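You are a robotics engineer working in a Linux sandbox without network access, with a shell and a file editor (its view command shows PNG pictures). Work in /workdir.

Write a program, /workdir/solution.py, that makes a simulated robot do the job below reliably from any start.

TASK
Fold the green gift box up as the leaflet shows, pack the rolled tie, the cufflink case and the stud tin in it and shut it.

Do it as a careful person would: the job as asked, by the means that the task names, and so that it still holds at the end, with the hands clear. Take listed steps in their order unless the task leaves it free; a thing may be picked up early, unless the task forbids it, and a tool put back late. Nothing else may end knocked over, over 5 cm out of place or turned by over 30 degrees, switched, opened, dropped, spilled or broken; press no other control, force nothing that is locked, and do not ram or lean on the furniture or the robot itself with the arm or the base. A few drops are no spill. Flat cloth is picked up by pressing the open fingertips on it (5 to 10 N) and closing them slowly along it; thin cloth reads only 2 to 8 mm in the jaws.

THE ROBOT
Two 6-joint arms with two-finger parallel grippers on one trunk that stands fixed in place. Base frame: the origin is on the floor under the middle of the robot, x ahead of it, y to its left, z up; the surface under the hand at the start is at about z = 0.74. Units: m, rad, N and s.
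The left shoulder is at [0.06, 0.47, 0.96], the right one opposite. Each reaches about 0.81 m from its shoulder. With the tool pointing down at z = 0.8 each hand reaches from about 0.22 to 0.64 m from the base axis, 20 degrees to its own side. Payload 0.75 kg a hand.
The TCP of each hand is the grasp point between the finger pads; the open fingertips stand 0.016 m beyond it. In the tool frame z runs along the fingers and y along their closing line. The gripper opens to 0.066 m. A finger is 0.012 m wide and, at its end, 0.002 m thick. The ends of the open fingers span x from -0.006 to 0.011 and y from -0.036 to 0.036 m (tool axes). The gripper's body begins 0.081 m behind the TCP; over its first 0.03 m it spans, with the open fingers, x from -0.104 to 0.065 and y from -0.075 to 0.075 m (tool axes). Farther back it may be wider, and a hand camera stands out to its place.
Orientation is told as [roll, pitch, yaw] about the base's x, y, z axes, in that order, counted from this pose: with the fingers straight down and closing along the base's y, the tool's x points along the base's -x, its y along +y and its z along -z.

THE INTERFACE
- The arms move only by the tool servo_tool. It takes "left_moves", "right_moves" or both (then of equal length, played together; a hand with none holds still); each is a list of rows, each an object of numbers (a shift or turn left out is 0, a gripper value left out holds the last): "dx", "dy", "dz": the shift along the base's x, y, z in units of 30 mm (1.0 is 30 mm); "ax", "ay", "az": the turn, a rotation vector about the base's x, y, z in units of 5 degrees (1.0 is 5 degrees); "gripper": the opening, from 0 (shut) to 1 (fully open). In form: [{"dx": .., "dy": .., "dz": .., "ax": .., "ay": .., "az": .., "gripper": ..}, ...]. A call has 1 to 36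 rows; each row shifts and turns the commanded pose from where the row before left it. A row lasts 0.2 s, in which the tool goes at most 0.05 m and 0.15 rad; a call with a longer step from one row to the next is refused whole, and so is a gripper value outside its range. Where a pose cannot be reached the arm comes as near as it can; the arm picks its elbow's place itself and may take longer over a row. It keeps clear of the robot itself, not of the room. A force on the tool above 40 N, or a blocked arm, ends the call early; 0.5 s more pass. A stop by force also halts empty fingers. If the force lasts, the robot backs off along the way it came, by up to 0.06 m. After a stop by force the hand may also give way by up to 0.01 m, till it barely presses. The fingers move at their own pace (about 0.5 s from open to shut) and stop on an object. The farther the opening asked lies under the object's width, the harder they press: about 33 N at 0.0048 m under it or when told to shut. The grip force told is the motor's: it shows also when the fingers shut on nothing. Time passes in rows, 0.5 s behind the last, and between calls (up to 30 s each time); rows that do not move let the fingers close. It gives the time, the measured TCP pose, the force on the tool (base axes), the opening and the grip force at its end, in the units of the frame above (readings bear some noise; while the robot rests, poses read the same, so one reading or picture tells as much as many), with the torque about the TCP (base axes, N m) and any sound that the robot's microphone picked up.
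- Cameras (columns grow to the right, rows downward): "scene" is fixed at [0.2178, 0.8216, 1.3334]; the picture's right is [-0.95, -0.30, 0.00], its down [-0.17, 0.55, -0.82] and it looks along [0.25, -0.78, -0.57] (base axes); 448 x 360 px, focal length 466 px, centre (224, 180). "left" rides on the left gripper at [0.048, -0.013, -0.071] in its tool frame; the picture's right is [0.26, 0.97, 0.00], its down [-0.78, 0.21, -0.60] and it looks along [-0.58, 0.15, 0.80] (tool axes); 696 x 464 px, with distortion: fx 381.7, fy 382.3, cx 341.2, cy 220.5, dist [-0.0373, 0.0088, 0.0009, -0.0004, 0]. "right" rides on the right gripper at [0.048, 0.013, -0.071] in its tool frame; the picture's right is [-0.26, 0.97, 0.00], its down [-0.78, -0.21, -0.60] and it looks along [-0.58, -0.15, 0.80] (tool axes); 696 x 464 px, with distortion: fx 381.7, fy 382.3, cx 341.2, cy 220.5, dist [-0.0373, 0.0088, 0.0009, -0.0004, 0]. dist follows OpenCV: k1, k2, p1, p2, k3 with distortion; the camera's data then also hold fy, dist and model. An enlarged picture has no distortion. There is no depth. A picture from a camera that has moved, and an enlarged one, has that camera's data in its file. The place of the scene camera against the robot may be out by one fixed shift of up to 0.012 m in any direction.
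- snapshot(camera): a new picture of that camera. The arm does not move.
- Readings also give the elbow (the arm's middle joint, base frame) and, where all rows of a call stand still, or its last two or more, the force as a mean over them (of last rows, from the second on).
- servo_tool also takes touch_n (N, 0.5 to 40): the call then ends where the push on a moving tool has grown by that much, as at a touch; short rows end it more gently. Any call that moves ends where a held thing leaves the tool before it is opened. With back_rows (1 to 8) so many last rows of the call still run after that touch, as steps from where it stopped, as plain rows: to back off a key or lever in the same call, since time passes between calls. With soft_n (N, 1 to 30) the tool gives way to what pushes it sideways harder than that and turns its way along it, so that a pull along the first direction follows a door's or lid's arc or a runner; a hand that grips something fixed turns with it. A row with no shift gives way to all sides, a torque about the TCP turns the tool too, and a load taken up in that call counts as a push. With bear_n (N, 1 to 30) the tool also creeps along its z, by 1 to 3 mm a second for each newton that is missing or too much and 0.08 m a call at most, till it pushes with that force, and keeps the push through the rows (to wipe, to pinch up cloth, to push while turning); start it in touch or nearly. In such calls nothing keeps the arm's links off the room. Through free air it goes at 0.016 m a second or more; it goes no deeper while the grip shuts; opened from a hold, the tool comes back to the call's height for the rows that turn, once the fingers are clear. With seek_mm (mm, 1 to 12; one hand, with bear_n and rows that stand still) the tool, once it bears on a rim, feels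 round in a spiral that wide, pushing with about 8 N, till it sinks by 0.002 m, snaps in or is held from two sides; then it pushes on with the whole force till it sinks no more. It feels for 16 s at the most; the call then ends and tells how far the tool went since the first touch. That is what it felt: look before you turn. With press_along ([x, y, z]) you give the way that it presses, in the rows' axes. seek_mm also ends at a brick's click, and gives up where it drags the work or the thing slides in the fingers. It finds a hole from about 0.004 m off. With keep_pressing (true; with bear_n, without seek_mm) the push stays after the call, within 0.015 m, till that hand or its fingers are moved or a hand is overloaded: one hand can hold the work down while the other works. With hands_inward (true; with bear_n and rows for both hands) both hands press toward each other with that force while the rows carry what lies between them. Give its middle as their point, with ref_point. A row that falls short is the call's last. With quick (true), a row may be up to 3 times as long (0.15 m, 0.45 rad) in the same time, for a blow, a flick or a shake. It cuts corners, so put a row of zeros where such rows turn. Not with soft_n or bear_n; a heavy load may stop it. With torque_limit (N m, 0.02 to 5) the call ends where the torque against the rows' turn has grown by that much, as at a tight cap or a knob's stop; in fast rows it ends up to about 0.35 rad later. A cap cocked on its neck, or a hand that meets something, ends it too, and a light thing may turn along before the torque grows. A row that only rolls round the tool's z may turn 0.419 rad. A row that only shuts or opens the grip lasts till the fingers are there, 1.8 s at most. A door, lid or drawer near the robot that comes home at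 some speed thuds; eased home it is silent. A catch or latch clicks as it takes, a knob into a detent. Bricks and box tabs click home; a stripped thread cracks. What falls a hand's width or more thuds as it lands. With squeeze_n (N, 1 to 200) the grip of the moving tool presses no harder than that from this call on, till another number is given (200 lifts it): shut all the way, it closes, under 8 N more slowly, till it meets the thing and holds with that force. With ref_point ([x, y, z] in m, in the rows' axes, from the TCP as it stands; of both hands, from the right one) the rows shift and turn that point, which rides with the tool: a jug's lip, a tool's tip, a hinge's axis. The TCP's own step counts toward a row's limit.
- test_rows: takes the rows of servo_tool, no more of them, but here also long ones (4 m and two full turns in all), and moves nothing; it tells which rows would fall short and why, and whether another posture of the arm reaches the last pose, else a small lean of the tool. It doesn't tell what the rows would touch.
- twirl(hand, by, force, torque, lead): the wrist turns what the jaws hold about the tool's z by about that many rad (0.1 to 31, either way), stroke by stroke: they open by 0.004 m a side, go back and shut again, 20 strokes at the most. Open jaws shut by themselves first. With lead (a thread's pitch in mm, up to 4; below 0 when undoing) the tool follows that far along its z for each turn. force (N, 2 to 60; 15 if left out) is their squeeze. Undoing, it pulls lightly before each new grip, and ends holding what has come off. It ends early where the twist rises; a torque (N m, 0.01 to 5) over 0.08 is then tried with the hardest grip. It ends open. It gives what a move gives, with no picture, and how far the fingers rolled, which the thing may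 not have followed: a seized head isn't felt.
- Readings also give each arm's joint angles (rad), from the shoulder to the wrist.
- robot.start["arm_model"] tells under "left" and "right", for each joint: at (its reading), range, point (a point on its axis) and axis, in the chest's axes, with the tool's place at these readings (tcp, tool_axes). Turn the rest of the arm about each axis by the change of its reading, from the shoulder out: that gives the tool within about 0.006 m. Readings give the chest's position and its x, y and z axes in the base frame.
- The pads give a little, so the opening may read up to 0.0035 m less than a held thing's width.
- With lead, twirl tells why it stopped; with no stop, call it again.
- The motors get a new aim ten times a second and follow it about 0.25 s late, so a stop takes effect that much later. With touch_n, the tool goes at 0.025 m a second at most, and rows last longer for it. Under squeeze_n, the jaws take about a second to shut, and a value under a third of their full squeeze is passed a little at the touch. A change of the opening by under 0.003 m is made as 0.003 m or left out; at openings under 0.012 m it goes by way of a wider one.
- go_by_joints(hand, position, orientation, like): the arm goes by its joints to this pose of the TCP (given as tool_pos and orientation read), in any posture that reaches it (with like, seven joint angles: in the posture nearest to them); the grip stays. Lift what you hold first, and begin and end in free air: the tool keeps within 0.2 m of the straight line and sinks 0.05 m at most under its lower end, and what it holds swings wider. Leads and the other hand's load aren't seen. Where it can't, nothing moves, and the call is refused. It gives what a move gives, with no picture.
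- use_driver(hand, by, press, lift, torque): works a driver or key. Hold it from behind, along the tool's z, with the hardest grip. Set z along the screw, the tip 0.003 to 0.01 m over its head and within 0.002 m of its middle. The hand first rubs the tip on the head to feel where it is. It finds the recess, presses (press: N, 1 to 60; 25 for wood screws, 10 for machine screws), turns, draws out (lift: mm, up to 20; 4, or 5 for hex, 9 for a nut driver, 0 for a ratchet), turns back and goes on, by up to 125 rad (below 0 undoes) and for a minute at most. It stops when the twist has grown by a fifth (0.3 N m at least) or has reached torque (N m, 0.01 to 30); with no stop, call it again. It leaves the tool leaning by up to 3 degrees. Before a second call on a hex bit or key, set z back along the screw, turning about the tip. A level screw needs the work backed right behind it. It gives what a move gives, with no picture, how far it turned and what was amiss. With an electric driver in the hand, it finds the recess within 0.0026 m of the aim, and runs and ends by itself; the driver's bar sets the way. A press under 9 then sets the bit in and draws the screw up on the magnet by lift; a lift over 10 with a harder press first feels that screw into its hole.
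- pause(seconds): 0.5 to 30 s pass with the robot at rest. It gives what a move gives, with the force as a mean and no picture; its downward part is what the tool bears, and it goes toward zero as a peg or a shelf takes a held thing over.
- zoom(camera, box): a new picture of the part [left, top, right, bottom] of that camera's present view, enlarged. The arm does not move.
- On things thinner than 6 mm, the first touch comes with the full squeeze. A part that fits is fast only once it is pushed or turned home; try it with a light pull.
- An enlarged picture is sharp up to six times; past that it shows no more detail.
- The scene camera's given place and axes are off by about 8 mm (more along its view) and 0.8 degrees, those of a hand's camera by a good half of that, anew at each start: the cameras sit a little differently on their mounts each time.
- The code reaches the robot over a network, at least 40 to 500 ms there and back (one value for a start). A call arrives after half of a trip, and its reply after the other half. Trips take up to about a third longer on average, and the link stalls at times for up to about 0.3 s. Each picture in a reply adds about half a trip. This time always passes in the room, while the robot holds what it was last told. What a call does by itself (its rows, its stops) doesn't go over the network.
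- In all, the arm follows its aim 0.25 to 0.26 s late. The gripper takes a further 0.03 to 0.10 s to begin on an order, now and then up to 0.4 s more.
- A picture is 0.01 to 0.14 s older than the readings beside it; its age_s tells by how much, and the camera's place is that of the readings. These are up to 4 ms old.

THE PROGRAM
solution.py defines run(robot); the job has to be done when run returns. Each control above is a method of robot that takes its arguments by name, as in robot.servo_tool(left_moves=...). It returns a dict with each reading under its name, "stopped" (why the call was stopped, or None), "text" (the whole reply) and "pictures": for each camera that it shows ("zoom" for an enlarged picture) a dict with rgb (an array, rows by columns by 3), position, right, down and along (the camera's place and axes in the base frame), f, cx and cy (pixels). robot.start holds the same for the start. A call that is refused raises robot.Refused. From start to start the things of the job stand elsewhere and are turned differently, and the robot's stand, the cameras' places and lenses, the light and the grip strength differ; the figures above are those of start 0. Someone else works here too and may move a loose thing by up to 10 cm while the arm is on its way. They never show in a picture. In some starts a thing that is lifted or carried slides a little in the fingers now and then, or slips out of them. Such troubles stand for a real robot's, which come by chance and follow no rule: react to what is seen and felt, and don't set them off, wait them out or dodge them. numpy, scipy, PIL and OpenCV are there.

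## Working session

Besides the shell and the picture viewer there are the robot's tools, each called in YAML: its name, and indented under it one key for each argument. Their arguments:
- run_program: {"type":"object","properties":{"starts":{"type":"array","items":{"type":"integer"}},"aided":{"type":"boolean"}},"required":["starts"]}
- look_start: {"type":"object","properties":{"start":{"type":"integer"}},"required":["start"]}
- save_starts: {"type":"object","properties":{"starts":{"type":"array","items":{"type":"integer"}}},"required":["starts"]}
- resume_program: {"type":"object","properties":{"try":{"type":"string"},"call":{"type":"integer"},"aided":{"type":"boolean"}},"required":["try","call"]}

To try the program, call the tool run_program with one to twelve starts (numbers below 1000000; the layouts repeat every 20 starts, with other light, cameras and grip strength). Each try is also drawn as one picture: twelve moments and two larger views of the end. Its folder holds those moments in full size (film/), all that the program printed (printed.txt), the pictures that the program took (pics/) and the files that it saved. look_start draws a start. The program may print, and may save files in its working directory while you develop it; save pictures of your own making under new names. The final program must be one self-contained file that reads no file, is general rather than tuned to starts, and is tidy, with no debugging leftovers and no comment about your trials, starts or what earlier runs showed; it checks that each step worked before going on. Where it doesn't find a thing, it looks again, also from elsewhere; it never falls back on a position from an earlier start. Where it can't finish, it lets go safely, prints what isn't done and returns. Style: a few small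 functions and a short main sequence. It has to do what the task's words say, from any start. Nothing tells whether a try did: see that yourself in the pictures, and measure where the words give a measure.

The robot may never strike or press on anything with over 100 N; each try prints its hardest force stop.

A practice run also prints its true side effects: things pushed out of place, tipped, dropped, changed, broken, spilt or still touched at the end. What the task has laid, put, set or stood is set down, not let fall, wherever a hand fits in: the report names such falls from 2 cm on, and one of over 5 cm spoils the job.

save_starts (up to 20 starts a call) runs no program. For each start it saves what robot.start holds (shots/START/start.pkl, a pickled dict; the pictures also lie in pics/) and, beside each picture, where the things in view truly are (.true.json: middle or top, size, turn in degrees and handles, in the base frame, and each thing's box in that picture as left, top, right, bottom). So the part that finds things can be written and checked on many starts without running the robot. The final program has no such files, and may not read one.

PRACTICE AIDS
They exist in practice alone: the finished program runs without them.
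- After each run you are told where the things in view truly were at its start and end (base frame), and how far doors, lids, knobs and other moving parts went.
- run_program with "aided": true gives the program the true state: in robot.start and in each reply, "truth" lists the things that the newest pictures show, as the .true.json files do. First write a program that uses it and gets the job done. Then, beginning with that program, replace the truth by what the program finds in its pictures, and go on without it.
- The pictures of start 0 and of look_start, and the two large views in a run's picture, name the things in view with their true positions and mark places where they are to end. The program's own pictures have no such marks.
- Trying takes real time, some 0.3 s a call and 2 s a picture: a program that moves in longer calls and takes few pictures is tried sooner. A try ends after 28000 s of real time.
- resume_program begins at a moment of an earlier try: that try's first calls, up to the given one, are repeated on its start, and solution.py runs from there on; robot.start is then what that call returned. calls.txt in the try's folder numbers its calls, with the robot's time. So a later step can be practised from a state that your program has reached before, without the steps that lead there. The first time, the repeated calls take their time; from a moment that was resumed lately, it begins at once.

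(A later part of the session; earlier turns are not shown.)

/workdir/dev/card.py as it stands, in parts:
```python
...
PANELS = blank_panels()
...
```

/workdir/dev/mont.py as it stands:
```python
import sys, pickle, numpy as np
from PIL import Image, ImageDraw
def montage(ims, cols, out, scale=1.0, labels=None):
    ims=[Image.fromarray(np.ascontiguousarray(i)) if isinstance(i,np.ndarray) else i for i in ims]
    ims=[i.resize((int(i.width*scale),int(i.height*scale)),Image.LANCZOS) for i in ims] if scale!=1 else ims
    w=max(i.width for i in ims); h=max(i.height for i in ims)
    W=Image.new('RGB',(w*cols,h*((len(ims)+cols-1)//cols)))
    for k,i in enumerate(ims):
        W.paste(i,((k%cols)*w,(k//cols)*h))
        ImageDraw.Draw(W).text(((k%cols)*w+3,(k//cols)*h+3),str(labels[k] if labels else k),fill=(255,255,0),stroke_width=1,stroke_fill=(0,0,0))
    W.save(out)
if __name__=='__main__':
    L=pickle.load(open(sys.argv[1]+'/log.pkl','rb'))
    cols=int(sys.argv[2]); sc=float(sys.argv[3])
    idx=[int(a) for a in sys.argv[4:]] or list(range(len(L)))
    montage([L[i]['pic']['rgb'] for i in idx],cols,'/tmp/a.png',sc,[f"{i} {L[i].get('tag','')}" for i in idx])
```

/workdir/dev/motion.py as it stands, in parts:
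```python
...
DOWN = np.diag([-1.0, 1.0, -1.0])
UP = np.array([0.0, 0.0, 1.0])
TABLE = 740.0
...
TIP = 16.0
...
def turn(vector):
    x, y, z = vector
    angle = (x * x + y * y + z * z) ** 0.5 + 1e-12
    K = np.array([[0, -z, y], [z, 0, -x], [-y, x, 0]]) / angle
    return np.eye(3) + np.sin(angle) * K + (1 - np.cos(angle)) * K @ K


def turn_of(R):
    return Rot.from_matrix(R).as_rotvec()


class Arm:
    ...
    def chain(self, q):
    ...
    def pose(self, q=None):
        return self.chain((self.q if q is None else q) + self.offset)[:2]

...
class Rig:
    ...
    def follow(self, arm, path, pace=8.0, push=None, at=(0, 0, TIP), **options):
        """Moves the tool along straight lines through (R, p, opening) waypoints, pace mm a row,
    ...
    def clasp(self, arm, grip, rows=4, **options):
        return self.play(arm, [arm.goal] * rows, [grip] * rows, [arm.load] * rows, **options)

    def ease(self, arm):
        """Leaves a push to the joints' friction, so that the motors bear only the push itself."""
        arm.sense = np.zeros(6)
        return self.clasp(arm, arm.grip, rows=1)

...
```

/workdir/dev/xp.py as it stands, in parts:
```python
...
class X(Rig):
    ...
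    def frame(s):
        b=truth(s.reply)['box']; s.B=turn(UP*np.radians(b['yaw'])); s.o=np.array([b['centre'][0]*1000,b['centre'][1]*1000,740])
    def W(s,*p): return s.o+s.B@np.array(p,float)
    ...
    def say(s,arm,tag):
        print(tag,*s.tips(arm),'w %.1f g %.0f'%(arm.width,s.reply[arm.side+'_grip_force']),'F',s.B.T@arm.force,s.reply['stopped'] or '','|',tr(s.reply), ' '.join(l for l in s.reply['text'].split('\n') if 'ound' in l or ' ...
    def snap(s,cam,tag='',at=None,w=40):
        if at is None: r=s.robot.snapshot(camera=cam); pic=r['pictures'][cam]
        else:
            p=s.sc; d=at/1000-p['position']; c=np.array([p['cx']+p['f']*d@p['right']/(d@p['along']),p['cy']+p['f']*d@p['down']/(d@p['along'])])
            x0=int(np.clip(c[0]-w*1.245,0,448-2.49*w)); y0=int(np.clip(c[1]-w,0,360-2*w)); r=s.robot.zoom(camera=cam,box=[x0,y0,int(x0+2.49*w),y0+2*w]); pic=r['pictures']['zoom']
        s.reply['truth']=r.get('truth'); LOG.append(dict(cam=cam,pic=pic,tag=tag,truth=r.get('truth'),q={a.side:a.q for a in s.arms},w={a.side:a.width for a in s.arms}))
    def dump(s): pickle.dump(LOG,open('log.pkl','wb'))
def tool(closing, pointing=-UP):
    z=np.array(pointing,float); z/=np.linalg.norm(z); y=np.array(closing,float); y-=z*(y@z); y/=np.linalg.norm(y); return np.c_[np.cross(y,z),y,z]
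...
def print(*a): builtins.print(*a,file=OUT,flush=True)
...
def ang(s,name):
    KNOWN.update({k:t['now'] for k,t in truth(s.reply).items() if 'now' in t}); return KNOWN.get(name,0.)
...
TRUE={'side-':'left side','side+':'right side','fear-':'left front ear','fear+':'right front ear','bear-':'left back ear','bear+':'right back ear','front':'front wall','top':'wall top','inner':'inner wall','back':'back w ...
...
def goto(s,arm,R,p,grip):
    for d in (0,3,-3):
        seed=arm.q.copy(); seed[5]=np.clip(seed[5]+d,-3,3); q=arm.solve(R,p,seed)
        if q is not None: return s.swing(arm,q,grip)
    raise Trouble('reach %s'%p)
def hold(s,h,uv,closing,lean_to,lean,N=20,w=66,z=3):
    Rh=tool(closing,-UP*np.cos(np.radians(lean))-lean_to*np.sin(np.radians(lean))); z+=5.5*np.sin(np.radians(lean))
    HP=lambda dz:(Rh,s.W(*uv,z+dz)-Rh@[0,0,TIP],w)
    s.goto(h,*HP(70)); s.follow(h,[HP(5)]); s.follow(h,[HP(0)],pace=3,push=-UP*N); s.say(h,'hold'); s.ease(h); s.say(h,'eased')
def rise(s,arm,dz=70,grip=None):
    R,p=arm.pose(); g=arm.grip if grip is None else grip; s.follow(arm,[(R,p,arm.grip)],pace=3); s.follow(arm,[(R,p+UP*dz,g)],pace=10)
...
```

```bash
cd /workdir; cat runs/029_start18/out.txt | cut -c1-190
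```

```text
hold [-36.   32.    5.3] [29.8 31.5  5. ] w 65.8 g 0 F [-16.4  11.3  21.1]  | box [0.387, 0.006, 0.741] -13.0 tilt 0  
eased [-35.9  31.8   5.3] [29.9 31.3  5. ] w 65.8 g 0 F [-9.   6.3 15.1]  | box [0.387, 0.005, 0.741] -13.0 tilt 0  
   cmd [387.   6. 740.] -12.999999999999035 lag [-2.4  2.   0.4] turned -0.4
drag 0.0 [-35.8  31.7   5.4] [30.  31.3  5.1] w 65.8 g 0 F [-7.7  3.8 15.6]  | box [0.387, 0.005, 0.741] -13.0 tilt 0  
   cmd [387.   6. 740.] -8.049999999999352 lag [1.6 2.6 0.2] turned 4.4
drag 0.33 [-34.6  30.5   4.9] [31.2 35.5  5.1] w 66.0 g 0 F [ 9.7 -3.2 10.4]  | box [0.387, 0.005, 0.741] -13.0 tilt 0  
   cmd [387.   6. 740.] -2.9499999999996813 lag [5.1 5.2 0.4] turned 10.1
drag 0.67 [-33.7  30.2   5.1] [30.8 41.7  5.3] w 65.5 g 0 F [12.4 -2.7  9.6]  | box [0.387, 0.005, 0.741] -13.0 tilt 0  
   cmd [387.   6. 740.] 1.9999999999999996 lag [7.8 7.8 0.4] turned 15.2
drag 1 [-33.3  30.1   4.7] [29.7 47.2  5.6] w 65.3 g 0 F [11.   0.8 10.2]  | box [0.387, 0.005, 0.741] -13.0 tilt 0  
up [-35.7  29.9  50.2] [27.9 47.4 50.4] w 66.0 g 0 F [-2.8  0.4 -5.6]  | box [0.387, 0.005, 0.742] -13.0 tilt 0  
hold [-35.   33.4   5.4] [31.  33.3  5.2] w 66.0 g 0 F [ 3.4 -1.3 23.9]  | box [0.387, 0.005, 0.741] -13.0 tilt 0  
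eased [-35.1  33.3   5.4] [30.9 33.1  5.2] w 66.0 g 0 F [-7.7  6.5 16.8]  | box [0.387, 0.005, 0.741] -13.0 tilt 0  
   cmd [387.   5. 740.] -12.999999999999035 lag [-1.2  3.8  0.4] turned -0.1
drag 0.0 [-35.1  33.5   5.4] [30.9 33.4  5.2] w 66.0 g 0 F [-5.4 -1.1 18.3]  | box [0.387, 0.005, 0.741] -13.0 tilt 0  
   cmd [387.  33. 740.] -3.759999999999354 lag [-0.4  0.8  0.6] turned 9.4
drag 0.33 [-44.1  52.2   5.5] [20.8 63.   5.5] w 65.8 g 0 F [ 10.5 -11.3   7.7]  | box [0.384, 0.024, 0.741] -12.0 tilt 0  
   cmd [387.  62. 740.] 5.7600000000003195 lag [-0.7  1.6  0.8] turned 19.0
drag 0.67 [-54.6  74.7   5.8] [ 7.6 96.1  5.6] w 65.8 g 0 F [10.5 -9.6  5.6]  | box [0.38, 0.047, 0.741] -11.0 tilt 0  
   cmd [387.  90. 740.] 14.999999999999998 lag [-2.5  2.2  0.5] turned 28.6
drag 1 [-65.1  95.3   5.3] [ -7.2 126.9   5.4] w 66.0 g 0 F [ 9.6 -8.2  6.7]  | box [0.374, 0.066, 0.741] -11.0 tilt 0  
up [-62.9  95.3  57.7] [ -4.8 126.6  58.6] w 66.0 g 0 F [-1.6 -0.5 -6.3]  | box [0.374, 0.066, 0.742] -11.0 tilt 0  
hold [-36.2 106.4   5.4] [ 29.8 105.8   5.4] w 66.0 g 0 F [-4.6  2.9 23.1]  | box [0.374, 0.066, 0.741] -11.0 tilt 0  
eased [-36.2 106.3   5.5] [ 29.8 105.7   5.3] w 66.0 g 0 F [-10.7   3.7  14. ]  | box [0.374, 0.066, 0.741] -11.0 tilt 0  
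   cmd [374.  66. 740.] -10.999999999999305 lag [-2.8  1.5  0.5] turned -0.5
drag 0.0 [-36.2 106.3   5.6] [ 29.8 105.7   5.2] w 66.0 g 0 F [-0.5  6.  21.2]  | box [0.374, 0.066, 0.741] -11.0 tilt 0  
   cmd [356.2  57.4 740. ] -7.369999999999534 lag [-0.9  1.2  0.9] turned 3.3
drag 0.33 [-56.4  92.1   5.9] [ 9.  95.9  5.6] w 65.5 g 0 F [12.1  0.2  6. ]  | box [0.36, 0.056, 0.741] -9.0 tilt 0  
   cmd [337.8  48.6 740. ] -3.6299999999997694 lag [0.1 0.4 0.7] turned 7.1
drag 0.67 [-78.2  76.5   5.5] [-13.2  84.6   5.5] w 65.5 g 0 F [11.4 -0.6  7.1]  | box [0.344, 0.047, 0.741] -6.0 tilt 0  
   cmd [320.  40. 740.] 0.0 lag [-0.1  0.3  0.7] turned 11.0
drag 1 [-100.4   61.5    5.5] [-36.1  74.    5.5] w 65.5 g 0 F [ 9.5 -0.8  5. ]  | box [0.327, 0.038, 0.741] -4.0 tilt 0  
up [-104.4   62.5   53.8] [-39.6  74.7  53.8] w 66.0 g 0 F [ 6.7 -3.2 -6.1]  | box [0.328, 0.038, 0.742] -4.0 tilt 0  
```

```bash
cd /workdir; cat >> dev/xp.py <<'EOF'
def shove(r,h,vc,side,along,N=18,mu=0.7,lean=20,gain=1.0,w=66):
    """press at (0,vc), move it by side (along u) and along (v), turning about the natural pivot"""
    r.frame(); u,v,_=r.B.T; sg=1 if h is r.left else -1
    psi=-side*(vc-65)/((vc-65)**2+167**2)*gain
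    r.hold(h,(0,vc),u,v*sg,lean,N=N,w=w)
    R0,p0=h.pose(h.goal); c=r.W(0,vc,0); d=u*side+v*along; way=d/np.linalg.norm(d)
    o0,y0=r.o,np.arctan2(u[1],u[0])
    for k in (0,1):
        Q=turn(UP*psi*k); r.follow(h,[(Q@R0,c+d*k+Q@(p0-c),w)],pace=8,push=-UP*N+way*mu*N)
    r.say(h,'dragged'); r.follow(h,[(Q@R0,c+d*k+Q@(p0-c),w)],pace=6,push=-UP*N); r.rise(h,50); r.frame()
    print('  asked',d[:2],np.degrees(psi).round(1),'got',(r.W(0,vc,0)-c)[:2],np.degrees(np.arctan2(r.B[1,0],r.B[0,0])-y0).round(1))
X.shove=shove
EOF
cat > solution.py <<'EOF'
import sys; sys.path.insert(0,'/workdir/dev')
from xp import *
def run(robot):
    r=X(robot); a,h=r.right,r.left
    try:
        r.follow(a,[(a.pose()[0],np.array([380,-250,1000.]),66)],pace=30)
        r.shove(h,65,0,90)
        r.shove(h,230,-100,0)
        r.shove(h,230,100,0,w=0)
        r.shove(h,-105,70,0)
        r.shove(h,65,-60,-50)
    finally: r.dump()
EOF
```

```text
(no output)
```

run_program:
  starts: [18]
  aided: true

```text
start 18: the program ran to its end; ended at 94 s after 46 calls; force stops 0; side effects: none; picture: runs/030_start18/film.png
truly, at the start (base frame, m): green gift box middle [0.387, 0.006, 0.741], turned -13.0 degrees; rolled tie middle [0.572, -0.323, 0.757], turned 171.0 degrees; green gift box inside top [0.387, 0.007, 0.743], turned -13.0 degrees; cufflink case middle [0.317, -0.36, 0.753], turned 135.0 degrees; stud tin middle [0.565, -0.128, 0.751], turned -126.0 degrees; green gift box left side middle [0.274, 0.033, 0.741], turned to 0.0 degrees (shut 90.0, open 0.0); green gift box left front ear middle [0.25, -0.072, 0.741], turned to -0.0 degrees (shut 90.0, open 0.0); green gift box left back ear middle [0.299, 0.135, 0.741], turned to 0.0 degrees (shut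 90.0, open 0.0); green gift box inner wall middle [0.35, -0.15, 0.741], turned to 0.0 degrees (shut 90.0, open 0.0); green gift box front wall middle [0.362, -0.097, 0.741], turned to -0.0 degrees (shut 90.0, open 0.0); green gift box back wall middle [0.411, 0.109, 0.741], turned to -0.0 degrees (shut 90.0, open 0.0); green gift box wall top middle [0.356, -0.124, 0.741], turned to -0.0 degrees (shut 90.0, open 0.0); green gift box right side middle [0.499, -0.021, 0.741], turned to 0.0 degrees (shut 90.0, open 0.0); green gift box left lid wing middle [0.333, 0.234, 0.741], turned to 0.0 degrees (shut 90.0, open 0.0); green gift box right front ear middle [0.474, -0.125, 0.741], turned to -0.0 degrees (shut 90.0, open 0.0); green gift box lid middle [0.434, 0.207, 0.741], turned to 0.0 degrees (shut 90.0, open 0.0)
truly, at the end (base frame, m): green gift box middle [0.411, 0.04, 0.742], turned -7.0 degrees; rolled tie middle [0.572, -0.323, 0.757], turned 171.0 degrees; green gift box inside top [0.412, 0.042, 0.743], turned -7.0 degrees; cufflink case middle [0.317, -0.36, 0.753], turned 135.0 degrees; stud tin middle [0.565, -0.128, 0.751], turned -126.0 degrees; green gift box back wall middle [0.425, 0.145, 0.742], turned to 0.0 degrees (shut 90.0, open 0.0); green gift box left back ear middle [0.31, 0.159, 0.742], turned to 0.1 degrees (shut 90.0, open 0.0); green gift box left side middle [0.297, 0.055, 0.742], turned to 0.0 degrees (shut 90.0, open 0.0); green gift box right back ear middle [0.539, 0.13, 0.742], turned to 0.1 degrees (shut 90.0, open 0.0); green gift box lid middle [0.438, 0.245, 0.741], turned to -0.0 degrees (shut 90.0, open 0.0); green gift box right side middle [0.526, 0.025, 0.742], turned to 0.0 degrees (shut 90.0, open 0.0); green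 gift box left lid wing middle [0.334, 0.261, 0.742], turned to 0.1 degrees (shut 90.0, open 0.0); green gift box front wall middle [0.398, -0.065, 0.742], turned to 0.0 degrees (shut 90.0, open 0.0); green gift box right lid wing middle [0.543, 0.234, 0.742], turned to 0.1 degrees (shut 90.0, open 0.0); green gift box left front ear middle [0.283, -0.052, 0.742], turned to 0.1 degrees (shut 90.0, open 0.0); green gift box wall top middle [0.394, -0.092, 0.742], turned to 0.1 degrees (shut 90.0, open 0.0)
truly, parts that move: green gift box left side turns from 90 (shut) to 0 (open) degrees: 0 at the start, 0 to 0 on the way, 0 at the end; green gift box left front ear turns from 90 (shut) to 0 (open) degrees: -0 at the start, -0 to 0.1 on the way, 0.1 at the end; green gift box left back ear turns from 90 (shut) to 0 (open) degrees: 0 at the start, 0 to 0.1 on the way, 0.1 at the end; green gift box inner wall turns from 90 (shut) to 0 (open) degrees: 0 at the start, 0 to 0 on the way, 0 at the end; green gift box front wall turns from 90 (shut) to 0 (open) degrees: -0 at the start, -0 to -0 on the way, 0 at the end; green gift box back wall turns from 90 (shut) to 0 (open) degrees: -0 at the start, -0.2 to 0.1 on the way, 0 at the end; green gift box wall top turns from 90 (shut) to 0 (open) degrees: -0 at the start, -0 to 0.1 on the way, 0.1 at the end; green gift box right side turns from 90 (shut) to 0 (open) degrees: 0 at the start, 0 to 0 on the way, 0 at the end
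```

```bash
cd /workdir; cat runs/030_start18/out.txt | cut -c1-190
```

```text
hold [-36.2  66.9   5.3] [29.8 66.5  5.2] w 66.0 g 0 F [ 5.  -0.8 31.6]  | box [0.387, 0.006, 0.741] -13.0 tilt 0  
eased [-36.2  66.8   5.3] [29.8 66.5  5.2] w 66.0 g 0 F [-1.9  1.9 22.4]  | box [0.387, 0.006, 0.741] -13.0 tilt 0  
dragged [-32.1 162.2   5.7] [ 33.9 163.2   5.6] w 66.0 g 0 F [ 6.7 -9.  16.4]  | box [0.403, 0.085, 0.741] -17.0 tilt 0  
  asked [20.2 87.7] 0.0 got [20.4 75.8] -4.0
hold [-32.5 229.4   5.4] [ 32.6 229.8   5.6] w 65.1 g 0 F [ 9.6  0.8 28.3]  | box [0.403, 0.083, 0.742] -17.0 tilt 0  
eased [-32.5 229.3   5.5] [ 32.6 229.8   5.7] w 65.1 g 0 F [ 1.6  1.4 18.3]  | box [0.403, 0.083, 0.742] -17.0 tilt 0  
dragged [-139.9  218.6    6.4] [-76.2 235.9   5.6] w 66.0 g 0 F [13.6 -0.2  9.4]  | box [0.354, 0.103, 0.742] -6.0 tilt 0  
  asked [-95.6  29.2] 17.2 got [-91.2  28.8] 11.0
hold [ -2.  229.8   5.7] [ -2.  229.8   5.7] w 0.0 g 14 F [-0.3  2.4 33.6]  | box [0.355, 0.103, 0.742] -6.0 tilt 0  
eased [ -2.1 229.6   5.8] [ -2.1 229.6   5.8] w 0.0 g 15 F [-2.5  2.9 22.3]  | box [0.355, 0.103, 0.742] -6.0 tilt 0  
dragged [107.3 232.8   5.5] [107.3 232.8   5.5] w 0.0 g 15 F [-20.9  -0.2  25. ]  | box [0.413, 0.099, 0.742] -15.0 tilt 0  
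  asked [ 99.5 -10.5] -17.2 got [ 93.5 -11.6] -9.0
hold [ -33.1 -102.     4.9] [  32.7 -101.9    4.8] w 65.8 g 0 F [ 4.7 -0.2 29.1]  | box [0.413, 0.098, 0.742] -15.0 tilt 0  
eased [ -33.2 -102.     4.9] [  32.6 -101.9    4.9] w 65.8 g 0 F [-1.5  1.9 19.5]  | box [0.413, 0.098, 0.742] -15.0 tilt 0  
dragged [  40.2 -104.6    4.8] [104.6 -90.1   4.9] w 66.0 g 0 F [-25.   10.4  26. ]  | box [0.467, 0.083, 0.742] -8.0 tilt 0  
  asked [ 67.6 -18.1] 12.0 got [ 66.6 -15.6] 7.0
hold [-36.5  70.    5.4] [29.5 69.7  5.2] w 66.0 g 0 F [-19.4  11.9  29.8]  | box [0.467, 0.085, 0.741] -8.0 tilt 0  
eased [-36.3  69.9   5.5] [29.7 69.5  5.3] w 66.0 g 0 F [-16.8   9.1  22.1]  | box [0.467, 0.085, 0.741] -8.0 tilt 0  
dragged [-101.3    9.9    5.9] [-35.4   9.1   5.1] w 66.0 g 0 F [13.1  0.6 13.8]  | box [0.408, 0.038, 0.741] -8.0 tilt 0  
  asked [-66.4 -41.2] 0.0 got [-57.1 -44.9] 1.0
```

```bash
cd /workdir
cat > dev/job.py <<'EOF'
"""aided physics development of the whole job"""
from xp import *
U,V=np.eye(3)[:2]
def leaning(way,deg):
    way=np.array(way,float); way/=np.linalg.norm(way)
    return turn(np.cross(UP,way)*np.radians(deg))
class Job(X):
    def home(s,arm):
        sg=1 if arm is s.left else -1; R,p=arm.pose()
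        if p[2]<TABLE+130: s.follow(arm,[(R,np.r_[p[:2],TABLE+140],arm.grip)],pace=15)
        s.goto(arm,DOWN,np.array([300,sg*300,960.]),arm.grip)
    def reach(s,arm,R,p,grip,high=130):
        R0,p0=arm.pose(arm.goal)
        if p0[2]<TABLE+high-10: s.follow(arm,[(R0,np.r_[p0[:2],TABLE+high],arm.grip)],pace=15)
        s.goto(arm,R,np.r_[p[:2],max(TABLE+high,p[2])],grip); s.follow(arm,[(R,p,grip)],pace=15)
    def pin(s,arm,uv,N=20,lean=35,z=3,way=None):
        c=s.W(*uv,z+1.5); to=(arm.points[1]-c)*[1,1,0] if way is None else way
        R=leaning(to,lean)@tool(np.cross(UP,-to)); p=c-R@[0,0,TIP]
        s.reach(arm,R,p+UP*8,0); s.follow(arm,[(R,p,0)],pace=3,push=-UP*N,squeeze_n=10); s.ease(arm); s.say(arm,'pin')
    def unpin(s,arm):
        R,p=arm.pose(); s.follow(arm,[(R,p,arm.grip)],pace=3); s.follow(arm,[(R,p+UP*30,arm.grip)],pace=10)
    def bring(s,x,y,yaw):
        for _ in range(7):
            s.frame(); B=turn(UP*np.radians(yaw)); err=lambda vc:s.B.T@(np.array([x,y,TABLE])+B@[0,vc,0]-s.W(0,vc,0))
            front,lid,mid=err(-105),err(230),err(65)
            twist=abs(front[0]-lid[0])
            if twist<18 and np.linalg.norm(err(0))<6: return
            vc=65 if twist<max(18,0.5*np.linalg.norm(mid)) else -105 if abs(front[0])>abs(lid[0]) else 230
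            d=s.B@err(vc)*1.07; c=s.W(0,vc,0); arm=s.left if c[1]+d[1]/2>0 else s.right; s.home(s.right if arm is s.left else s.left)
            psi=-err(vc)[0]*(vc-65)/((vc-65)**2+167**2)*0.8
            to=(arm.points[1]-c)*[1,1,0]; sg=np.sign(to@s.B[:,1]); R=leaning(s.B[:,1]*sg,25)@tool(s.B[:,0]*sg); p=c+UP*5.5-R@[0,0,TIP]; Q=turn(UP*psi)
            s.reach(arm,R,p+UP*8,66); push=-UP*18+d/np.linalg.norm(d)*12
            s.follow(arm,[(R,p,66)],pace=3,push=-UP*18); s.follow(arm,[(R,p,66),(Q@R,c+d+Q@(p-c),66)],pace=8,push=push); s.unpin(arm); s.say(arm,f'dragged {vc} {d[:2]}')
    def crease(s,a,name,along,L,flip,holder,path=None,sq=13,roll=19,extra=7,lean=0):
        """along: place on the hinge"""
        s.frame(); _,pt,way,_=PANELS[name]; out=s.B@[*way,0]; H=s.W(*(np.array(pt)+np.abs(way[::-1])*along),0); axis=np.cross(out,UP)
        R0=turn(out*np.radians(lean))@tool(out*flip); f=np.sign(R0[:,1]@out); inner=L+5-66; low=5.5*abs(np.sin(np.radians(lean)))
        def P(phi,w,z=3,grip=None):
            R=turn(axis*np.radians(phi))@R0; return R,H+out*inner+UP*(z+low)-R@[0,-f*w/2,TIP],w if grip is None else grip
        s.reach(a,*P(-3,66,z=25))
        if holder: s.pin(s.left if a is s.right else s.right,**holder)
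        s.follow(a,[P(-3,66,z=6)]); N=18
        s.follow(a,[P(-3,66)],pace=3,push=-UP*N,at=(0,-f*12,TIP)); s.say(a,'down')
        s.follow(a,[P(-3,61,grip=0)],pace=30,push=-UP*N,at=(0,-f*12,TIP),squeeze_n=sq); s.clasp(a,0); s.say(a,'squeezed')
        s.follow(a,[P(roll,a.width-1,grip=0)],pace=4,push=-UP*N,at=(0,-f*30,TIP)); s.say(a,'rolled')
        s.follow(a,[P(roll,66)],pace=30,push=-UP*N,at=(0,-f*30,TIP)); s.follow(a,[P(roll,66,z=6),P(-3,66,z=6)],pace=8); s.say(a,'back')
        R=P(-3,66)[0]; at=(0,33*f,TIP); T=lambda a_,z:(R,H+out*a_+UP*(z+low)-R@at,66)
        s.follow(a,[T(L+3,0)],pace=2,push=-UP*3,at=at)
        if path: return T,out,at
        rest=s.ang(TRUE[name]); gap=L*np.sin(np.radians(rest))
        s.follow(a,[T(L,0)],pace=2,push=-UP*2-out*10,at=at)
        for th in (20,30,40,50,60,75,90,105,120,135,150,165):
            t=np.radians(th); tang=-out*np.sin(t)+UP*np.cos(t)
            push=-out*np.interp(th,[35,75],[12,6])+UP*np.interp(th,[30,60],[3,0]) if th<=90 else tang*np.interp(th,[130,150],[6,6+extra])
            below=np.interp(th,[30,90],[gap,9])
            s.follow(a,[T(L*np.cos(t)+1.5*np.sin(t),L*np.sin(t)-below) if th<=90 else T((L-9)*np.cos(t)+1.5*np.sin(t),(L-9)*np.sin(t)+1.5-1.5*np.cos(t))],pace=4,push=push,at=at)
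            if th in (30,50,90,135,150,165): s.say(a,f'arc {th}')
        s.follow(a,[T(-0.7*L,L*0.8),T(-0.3*L,L+8),T(10,L+15)],pace=7); s.say(a,'off')
EOF
cat > solution.py <<'EOF'
import sys; sys.path.insert(0,'/workdir/dev')
from job import *
def run(robot):
    r=Job(robot); L,R=r.left,r.right
    try:
        r.bring(320,40,0); r.home(R)
        r.crease(L,'side+',55,48,-1,dict(uv=(0,-35))); r.snap('scene',at=r.W(0,0,20),w=70); r.unpin(R); r.home(R)
        r.bring(372,40,5)
        r.crease(L,'side-',55,48,1,dict(uv=(0,-35))); r.snap('scene',at=r.W(0,0,20),w=70); r.unpin(R); r.home(R); r.home(L)
    finally: r.dump()
EOF
python3 - <<'EOF'
import sys; sys.path.insert(0,'/workdir/dev')
import os; os.chdir('/tmp')
from job import *
import builtins
builtins.print(tool(-U), tool(U), tool(np.cross(UP,V)))
EOF
```

```text
[[ 0. -1. -0.]
 [-1.  0. -0.]
 [ 0.  0. -1.]] [[ 0.  1. -0.]
 [ 1.  0. -0.]
 [ 0.  0. -1.]] [[ 0. -1. -0.]
 [-1.  0. -0.]
 [ 0.  0. -1.]]
```

run_program:
  starts: [18]
  aided: true

```text
start 18: the program ran to its end; ended at 227 s after 106 calls; force stops 0; side effects: none; picture: runs/031_start18/film.png
truly, at the start (base frame, m): green gift box middle [0.387, 0.006, 0.741], turned -13.0 degrees; rolled tie middle [0.572, -0.323, 0.757], turned 171.0 degrees; green gift box inside top [0.387, 0.007, 0.743], turned -13.0 degrees; cufflink case middle [0.317, -0.36, 0.753], turned 135.0 degrees; stud tin middle [0.565, -0.128, 0.751], turned -126.0 degrees; green gift box left side middle [0.274, 0.033, 0.741], turned to 0.0 degrees (shut 90.0, open 0.0); green gift box left front ear middle [0.25, -0.072, 0.741], turned to -0.0 degrees (shut 90.0, open 0.0); green gift box left back ear middle [0.299, 0.135, 0.741],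 turned to 0.0 degrees (shut 90.0, open 0.0); green gift box inner wall middle [0.35, -0.15, 0.741], turned to 0.0 degrees (shut 90.0, open 0.0); green gift box front wall middle [0.362, -0.097, 0.741], turned to -0.0 degrees (shut 90.0, open 0.0); green gift box back wall middle [0.411, 0.109, 0.741], turned to -0.0 degrees (shut 90.0, open 0.0); green gift box wall top middle [0.356, -0.124, 0.741], turned to -0.0 degrees (shut 90.0, open 0.0); green gift box right side middle [0.499, -0.021, 0.741], turned to 0.0 degrees (shut 90.0, open 0.0); green gift box left lid wing middle [0.333, 0.234, 0.741], turned to 0.0 degrees (shut 90.0, open 0.0); green gift box right front ear middle [0.474, -0.125, 0.741], turned to -0.0 degrees (shut 90.0, open 0.0); green gift box lid middle [0.434, 0.207, 0.741], turned to 0.0 degrees (shut 90.0, open 0.0)
truly, at the end (base frame, m): green gift box middle [0.385, 0.035, 0.742], turned -3.0 degrees; rolled tie middle [0.572, -0.323, 0.757], turned 171.0 degrees; green gift box inside top [0.385, 0.037, 0.743], turned -3.0 degrees; cufflink case middle [0.317, -0.36, 0.753], turned 135.0 degrees; stud tin middle [0.565, -0.128, 0.751], turned -126.0 degrees; green gift box left lid wing middle [0.292, 0.25, 0.742], turned to 0.1 degrees (shut 90.0, open 0.0); green gift box lid flap middle [0.403, 0.337, 0.742], turned to 0.1 degrees (shut 90.0, open 0.0); green gift box lid middle [0.397, 0.241, 0.741], turned to 0.0 degrees (shut 90.0, open 0.0); green gift box left back ear middle [0.276, 0.147, 0.742], turned to 0.1 degrees (shut 90.0, open 0.0); green gift box back wall middle [0.391, 0.141, 0.742], turned to -0.0 degrees (shut 90.0, open 0.0); green gift box inner wall middle [0.376, -0.125, 0.742], turned to -0.0 degrees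 (shut 90.0, open 0.0); green gift box right lid wing middle [0.503, 0.238, 0.742], turned to 0.1 degrees (shut 90.0, open 0.0); green gift box wall top middle [0.377, -0.098, 0.742], turned to 0.0 degrees (shut 90.0, open 0.0); green gift box left front ear middle [0.263, -0.066, 0.742], turned to 0.1 degrees (shut 90.0, open 0.0); green gift box right back ear middle [0.5, 0.129, 0.763], turned to -32.4 degrees (shut 90.0, open 0.0); green gift box front wall middle [0.379, -0.071, 0.742], turned to 0.1 degrees (shut 90.0, open 0.0)
truly, parts that move: green gift box left side turns from 90 (shut) to 0 (open) degrees: 0 at the start, 0 to 0.1 on the way, 0 at the end; green gift box left front ear turns from 90 (shut) to 0 (open) degrees: -0 at the start, -0 to 0.1 on the way, 0.1 at the end; green gift box left back ear turns from 90 (shut) to 0 (open) degrees: 0 at the start, 0 to 0.1 on the way, 0.1 at the end; green gift box inner wall turns from 90 (shut) to 0 (open) degrees: 0 at the start, 0 to 0 on the way, -0 at the end; green gift box front wall turns from 90 (shut) to 0 (open) degrees: -0 at the start, -0 to 0.1 on the way, 0.1 at the end; green gift box back wall turns from 90 (shut) to 0 (open) degrees: -0 at the start, -0 to 0.1 on the way, -0 at the end; green gift box wall top turns from 90 (shut) to 0 (open) degrees: -0 at the start, -0 to -0 on the way, 0 at the end; green gift box right side turns from 90 (shut) to 0 (open) degrees: 0 at the start, 0 to 151.9 on the way, 82.7 at the end
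```

```bash
cd /workdir; cat runs/031_start18/out.txt | cut -c1-190; python3 dev/mont.py runs/031_start18 2 1
```

```text
dragged 230 [-127.1   42.7] [-168.6  235.4   36.1] [-105.3  254.    36.8] w 66.0 g 0 F [-0.3 -2.4 -6.9]  | box [0.338, 0.037, 0.742] 1.0 tilt 0  
dragged 65 [-18.    3.2] [-54.2  71.7  36.2] [11.8 70.7 35.5] w 66.0 g 0 F [-1.5 -0.3 -6.6]  | box [0.321, 0.039, 0.742] 1.0 tilt 0  
pin [ -0.5 -37.5   7.8] [ -0.5 -37.5   7.8] w 0.0 g 15 F [-4.2 -9.2 26.9]  | box [0.321, 0.039, 0.741] 1.0 tilt 0  
down [147.   57.9  -0.8] [81.2 57.4  2.2] w 65.8 g 0 F [10.4 -5.1 26. ]  | box [0.321, 0.039, 0.741] 1.0 tilt 0  
squeezed [139.4  57.9  -0.6] [82.9 57.3  2.2] w 56.5 g 12 F [14.2 -7.8 11.9]  | box [0.321, 0.039, 0.741] 1.0 tilt 0  
rolled [130.8  59.9  17.1] [90.4 59.7  2.9] w 42.8 g 0 F [ 9.9 -7.6  7.7]  | box [0.32, 0.039, 0.741] 2.0 tilt 0 RS=9.0 
back [143.2  54.6   2.5] [77.3 54.3  5.9] w 66.0 g 0 F [-11.4  11.3   2.6]  | box [0.319, 0.039, 0.741] 2.0 tilt 0 RS=6.0 
arc 30 [130.6  56.2  16.2] [64.8 55.4 21. ] w 66.0 g 0 F [19.9 -7.5 -6.5]  | box [0.319, 0.04, 0.741] 2.0 tilt 0 RS=26.8 
arc 50 [122.   56.1  28.8] [56.2 55.3 33. ] w 66.0 g 0 F [19.  -7.9 -2.8]  | box [0.319, 0.04, 0.741] 2.0 tilt 0 RS=45.5 
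arc 90 [92.3 53.8 38.8] [26.4 53.8 42.6] w 66.0 g 0 F [13.4 -9.6 -2.5]  | box [0.319, 0.04, 0.741] 2.0 tilt 0 RS=86.0 
arc 135 [61.6 53.3 28.2] [-4.3 53.3 32.2] w 66.0 g 0 F [ 9.7 -6.9  8.8]  | box [0.319, 0.04, 0.741] 2.0 tilt 0 RS=136.0 RFe=-1.9 RBe=-1.9 
arc 150 [57.5 53.2 24. ] [-8.4 52.7 27.6] w 66.0 g 1 F [11.3 -6.9 14.8]  | box [0.319, 0.04, 0.741] 2.0 tilt 0 RS=144.3 RFe=-20.2 RBe=-20.2 
arc 165 [54.8 53.2 19.7] [-11.1  52.8  22.8] w 66.0 g 0 F [ 6.3 -3.9 21. ]  | box [0.318, 0.04, 0.741] 2.0 tilt 0 RS=151.9 RFe=-45.4 RBe=-45.3 
off [103.7  53.6  64.2] [37.8 53.5 67.4] w 66.0 g 0 F [-10.1  10.4   0.7]  | box [0.319, 0.04, 0.741] 2.0 tilt 0 RS=83.3 RFe=-32.4 RBe=-32.4 
dragged 65 [54.3 -0.2] [20.5 61.9 31.9] [86.5 62.4 31.9] w 66.0 g 0 F [ 4.5 -5.6 -6.7]  | box [0.37, 0.03, 0.742] 2.0 tilt 0 RS=82.9 RFe=-32.4 RBe=-32.4 
dragged 65 [-1.5 10.5] [-36.7  81.   32.7] [29.3 80.1 32.2] w 66.0 g 0 F [ 6.5 -6.2 -5.6]  | box [0.372, 0.038, 0.742] 3.0 tilt 0 RS=82.8 RFe=-32.4 RBe=-32.4 
pin [ -1.7 -37.4   7.8] [ -1.7 -37.4   7.8] w 0.0 g 15 F [-1.8 -4.  24.7]  | box [0.372, 0.038, 0.741] 3.0 tilt 0 RS=82.8 RFe=-32.4 RBe=-32.4 
down [-78.4  52.3   5.1] [-144.3   52.3    1.5] w 66.0 g 0 F [ 0.3 -0.3  2.5]  | box [0.372, 0.038, 0.741] 3.0 tilt 0 RS=82.8 RFe=-32.4 RBe=-32.4 
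squeezed [-109.    51.1    2.3] [-124.4   51.4    1.8] w 15.4 g 6 F [-13.8   9.2   4.3]  | box [0.382, 0.036, 0.741] -3.0 tilt 0 RS=82.7 RFe=-32.4 RBe=-32.4 
rolled [-84.1  50.3   6.5] [-84.1  50.3   6.5] w 0.0 g 0 F [-7.2 10.4  2.7]  | box [0.385, 0.035, 0.741] -3.0 tilt 0 RS=82.7 RFe=-32.4 RBe=-32.4 
back [-70.1  37.3  27.8] [-135.7   37.5   22.4] w 65.8 g 0 F [  4.1 -10.2  -3.9]  | box [0.385, 0.035, 0.741] -3.0 tilt 0 RS=82.7 RFe=-32.4 RBe=-32.4 
arc 30 [-47.6  57.   35.4] [-113.2   56.4   29.9] w 65.8 g 0 F [-1.1  2.5 -6.1]  | box [0.385, 0.035, 0.741] -3.0 tilt 0 RS=82.7 RFe=-32.4 RBe=-32.4 
arc 50 [-42.3  57.1  42.2] [-107.9   56.5   37.4] w 65.8 g 0 F [-1.8  1.  -6.3]  | box [0.385, 0.035, 0.741] -3.0 tilt 0 RS=82.7 RFe=-32.4 RBe=-32.4 
arc 90 [-18.   56.9  44.8] [-83.7  56.4  41. ] w 65.8 g 0 F [-5.2  9.1  1.2]  | box [0.385, 0.035, 0.741] -3.0 tilt 0 RS=82.7 RFe=-32.4 
arc 135 [ 7.6 60.  29.3] [-58.2  59.4  25.9] w 65.8 g 0 F [-6.3  9.   3.2]  | box [0.385, 0.035, 0.741] -3.0 tilt 0 RS=82.7 RFe=-32.4 RBe=-32.4 
arc 150 [14.3 64.5 14.6] [-51.4  64.4  11.1] w 65.8 g 0 F [-6.4  8.   3.8]  | box [0.385, 0.035, 0.741] -3.0 tilt 0 RS=82.7 RFe=-32.4 RBe=-32.4 
arc 165 [13.6 64.5  5.3] [-52.3  64.7   2.6] w 66.0 g 1 F [-9.1 14.8 11.2]  | box [0.385, 0.035, 0.741] -3.0 tilt 0 RS=82.7 RFe=-32.4 RBe=-32.4 
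off [-35.1  54.3  66. ] [-100.8   54.6   62.7] w 65.8 g 0 F [  6.3 -11.3  -2.5]  | box [0.385, 0.035, 0.741] -3.0 tilt 0 RS=82.7 RFe=-32.4 RBe=-32.4 
```

```bash
cd /workdir
cat > solution.py <<'EOF'
import sys; sys.path.insert(0,'/workdir/dev')
from job import *
def rows(arm,poses):
    last=arm.chain(arm.aim)[:2]; out=[]
    for R,p in poses:
        out.append(dict(zip(('dx','dy','dz','ax','ay','az'),map(float,np.r_[(p-last[1])/30,np.degrees(turn_of(R@last[0].T))/5])))); last=R,p
    return out
def run(robot):
    r=Job(robot); L,R=r.left,r.right
    r.home(R)
    for nm,Rr in (('rail to plate',tool(-U)),('lean 20',leaning(V,20)@tool(-U)),('yaw 25',turn(UP*0.44)@tool(-U)),('rail along plate, D405 out',tool(V))):
        r.goto(L,Rr,np.array([330,100,860.]),66)
        for z in (756,746,776,800):
            xs=list(range(300,220,-4))
            t=robot.test_rows(left_moves=rows(L,[(Rr,np.array([x,100,z])) for x in xs]))['text']
            print(nm,z,'::',t[:420].replace('\n',' | '))
EOF
```

```text
(no output)
```

run_program:
  starts: [18]
  aided: true

```text
start 18: the program ran to its end; ended at 23 s after 21 calls; force stops 0; side effects: none; picture: runs/032_start18/film.png
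truly, at the start (base frame, m): green gift box middle [0.387, 0.006, 0.741], turned -13.0 degrees; rolled tie middle [0.572, -0.323, 0.757], turned 171.0 degrees; green gift box inside top [0.387, 0.007, 0.743], turned -13.0 degrees; cufflink case middle [0.317, -0.36, 0.753], turned 135.0 degrees; stud tin middle [0.565, -0.128, 0.751], turned -126.0 degrees; green gift box left side middle [0.274, 0.033, 0.741], turned to 0.0 degrees (shut 90.0, open 0.0); green gift box left front ear middle [0.25, -0.072, 0.741], turned to -0.0 degrees (shut 90.0, open 0.0); green gift box left back ear middle [0.299, 0.135, 0.741], turned to 0.0 degrees (shut 90.0, open 0.0); green gift box inner wall middle [0.35, -0.15, 0.741], turned to 0.0 degrees (shut 90.0, open 0.0); green gift box front wall middle [0.362, -0.097, 0.741], turned to -0.0 degrees (shut 90.0, open 0.0); green gift box back wall middle [0.411, 0.109, 0.741], turned to -0.0 degrees (shut 90.0, open 0.0); green gift box wall top middle [0.356, -0.124, 0.741], turned to -0.0 degrees (shut 90.0, open 0.0); green gift box right side middle [0.499, -0.021, 0.741], turned to 0.0 degrees (shut 90.0, open 0.0); green gift box left lid wing middle [0.333, 0.234, 0.741], turned to 0.0 degrees (shut 90.0, open 0.0); green gift box right front ear middle [0.474, -0.125, 0.741], turned to -0.0 degrees (shut 90.0, open 0.0); green gift box lid middle [0.434, 0.207, 0.741], turned to 0.0 degrees (shut 90.0, open 0.0)
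truly, at the end (base frame, m): green gift box middle [0.387, 0.006, 0.741], turned -13.0 degrees; rolled tie middle [0.572, -0.323, 0.757], turned 171.0 degrees; green gift box inside top [0.387, 0.007, 0.743], turned -13.0 degrees; cufflink case middle [0.317, -0.36, 0.753], turned 135.0 degrees; stud tin middle [0.565, -0.128, 0.751], turned -126.0 degrees; green gift box left back ear middle [0.299, 0.135, 0.741], turned to 0.0 degrees (shut 90.0, open 0.0); green gift box back wall middle [0.411, 0.109, 0.741], turned to -0.0 degrees (shut 90.0, open 0.0); green gift box left side middle [0.274, 0.033, 0.741], turned to 0.0 degrees (shut 90.0, open 0.0); green gift box left lid wing middle [0.333, 0.234, 0.741], turned to 0.0 degrees (shut 90.0, open 0.0); green gift box lid middle [0.434, 0.207, 0.741], turned to 0.0 degrees (shut 90.0, open 0.0); green gift box left front ear middle [0.25, -0.072, 0.741], turned to -0.0 degrees (shut 90.0, open 0.0); green gift box right back ear middle [0.523, 0.081, 0.741], turned to 0.0 degrees (shut 90.0, open 0.0); green gift box front wall middle [0.362, -0.097, 0.741], turned to -0.0 degrees (shut 90.0, open 0.0); green gift box right side middle [0.499, -0.021, 0.741], turned to 0.0 degrees (shut 90.0, open 0.0); green gift box right lid wing middle [0.538, 0.185, 0.741], turned to 0.0 degrees (shut 90.0, open 0.0); green gift box wall top middle [0.356, -0.124, 0.741], turned to -0.0 degrees (shut 90.0, open 0.0)
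truly, parts that move: green gift box left side turns from 90 (shut) to 0 (open) degrees: 0 at the start, 0 to 0 on the way, 0 at the end; green gift box left front ear turns from 90 (shut) to 0 (open) degrees: -0 at the start, -0 to -0 on the way, -0 at the end; green gift box left back ear turns from 90 (shut) to 0 (open) degrees: 0 at the start, 0 to 0 on the way, 0 at the end; green gift box inner wall turns from 90 (shut) to 0 (open) degrees: 0 at the start, 0 to 0 on the way, 0 at the end; green gift box front wall turns from 90 (shut) to 0 (open) degrees: -0 at the start, -0 to -0 on the way, -0 at the end; green gift box back wall turns from 90 (shut) to 0 (open) degrees: -0 at the start, -0 to -0 on the way, -0 at the end; green gift box wall top turns from 90 (shut) to 0 (open) degrees: -0 at the start, -0 to -0 on the way, -0 at the end; green gift box right side turns from 90 (shut) to 0 (open) degrees: 0 at the start, 0 to 0 on the way, 0 at the end
```

```bash
cd /workdir; cat runs/032_start18/out.txt; sed -n 70,80p runs/031_start18/calls.txt | cut -c1-400
```

```text
rail to plate 756 :: left hand would fall short: row 18, 19, 20 (row 18: the arm would meet the robot's body; short by 0.005 m and 0.0 rad; no clear posture reaches the last pose from here; it does with the tool turned by [0.0, 0.262, 0.0] rad about the base axes)
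rail to plate 746 :: left hand would fall short: row 14, 15, 16, 17, 18, 19, 20 (row 14: the arm would meet the robot's body; short by 0.005 m and 0.0 rad; no clear posture reaches the last pose from here; it does with the tool turned by [0.0, 0.262, 0.0] rad about the base axes)
rail to plate 776 :: left hand would fall short: row 18, 19, 20 (row 18: the arm would meet the robot's body; short by 0.004 m and 0.0 rad; no clear posture reaches the last pose from here; it does with the tool turned by [0.0, 0.262, 0.0] rad about the base axes)
rail to plate 800 :: left hand would fall short: row 20 (row 20: the arm would meet the robot's body; short by 0.004 m and 0.0 rad; no clear posture reaches the last pose from here; it does with the tool turned by [-0.192, 0.192, 0.0] rad about the base axes)
lean 20 756 :: left hand would fall short: row 14, 15, 16, 17, 18, 19, 20 (row 14: the arm would meet the robot's body; short by 0.005 m and 0.0 rad; no clear posture reaches the last pose from here; it does with the tool turned by [0.0, 0.244, -0.087] rad about the base axes)
lean 20 746 :: left hand would fall short: row 14, 15, 16, 17, 18, 19, 20 (row 14: the arm would meet the robot's body; short by 0.005 m and 0.0 rad; no clear posture reaches the last pose from here; it does with the tool turned by [-0.367, 0.349, -0.14] rad about the base axes)
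lean 20 776 :: left hand would fall short: row 18, 19, 20 (row 18: the arm would meet the robot's body; short by 0.005 m and 0.0 rad; no clear posture reaches the last pose from here; it does with the tool turned by [0.0, 0.244, -0.087] rad about the base axes)
lean 20 800 :: left hand would fall short: row 19, 20 (row 19: the arm would meet the robot's body; short by 0.005 m and 0.0 rad; no clear posture reaches the last pose from here; it does with the tool turned by [0.0, 0.244, -0.087] rad about the base axes)
yaw 25 756 :: left hand would fall short: row 13, 14, 15, 16, 17, 18, 19, 20 (row 13: joint 6 at its end (1 is at the shoulder); short by 0.006 m and 0.017 rad; no clear posture reaches the last pose from here; it does with the tool turned by [-0.227, 0.471, -0.017] rad about the base axes)
yaw 25 746 :: left hand would fall short: row 14, 15, 16, 17, 18, 19, 20 (row 14: joint 6 at its end (1 is at the shoulder); short by 0.006 m and 0.017 rad; no clear posture reaches the last pose from here; it does with the tool turned by [-0.227, 0.471, -0.017] rad about the base axes)
yaw 25 776 :: left hand would fall short: row 13, 14, 15, 16, 17, 18, 19, 20 (row 13: joint 6 at its end (1 is at the shoulder); short by 0.006 m and 0.017 rad; no clear posture reaches the last pose from here; it does with the tool turned by [-0.227, 0.471, -0.017] rad about the base axes)
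yaw 25 800 :: left hand would fall short: row 13, 14, 15, 16, 17, 18, 19, 20 (row 13: joint 6 at its end (1 is at the shoulder); short by 0.006 m and 0.017 rad; no clear posture reaches the last pose from here; it does with the tool turned by [-0.105, 0.244, 0.0] rad about the base axes)
rail along plate, D405 out 756 :: every row is in reach
rail along plate, D405 out 746 :: left hand would fall short: row 18, 19, 20 (row 18: the arm would meet the robot's body; short by 0.004 m and 0.0 rad; no clear posture reaches the last pose from here; it does with the tool turned by [-0.192, 0.192, 0.0] rad about the base axes)
rail along plate, D405 out 776 :: every row is in reach
rail along plate, D405 out 800 :: every row is in reach
70 147.5 s servo_tool
71 155.6 s servo_tool
72 160.5 s servo_tool
73 162.7 s servo_tool
74 165.9 s servo_tool
75 168.1 s servo_tool
76 170.3 s servo_tool
77 171.3 s servo_tool
78 172.7 s servo_tool
79 173.7 s servo_tool
80 175.0 s servo_tool
```

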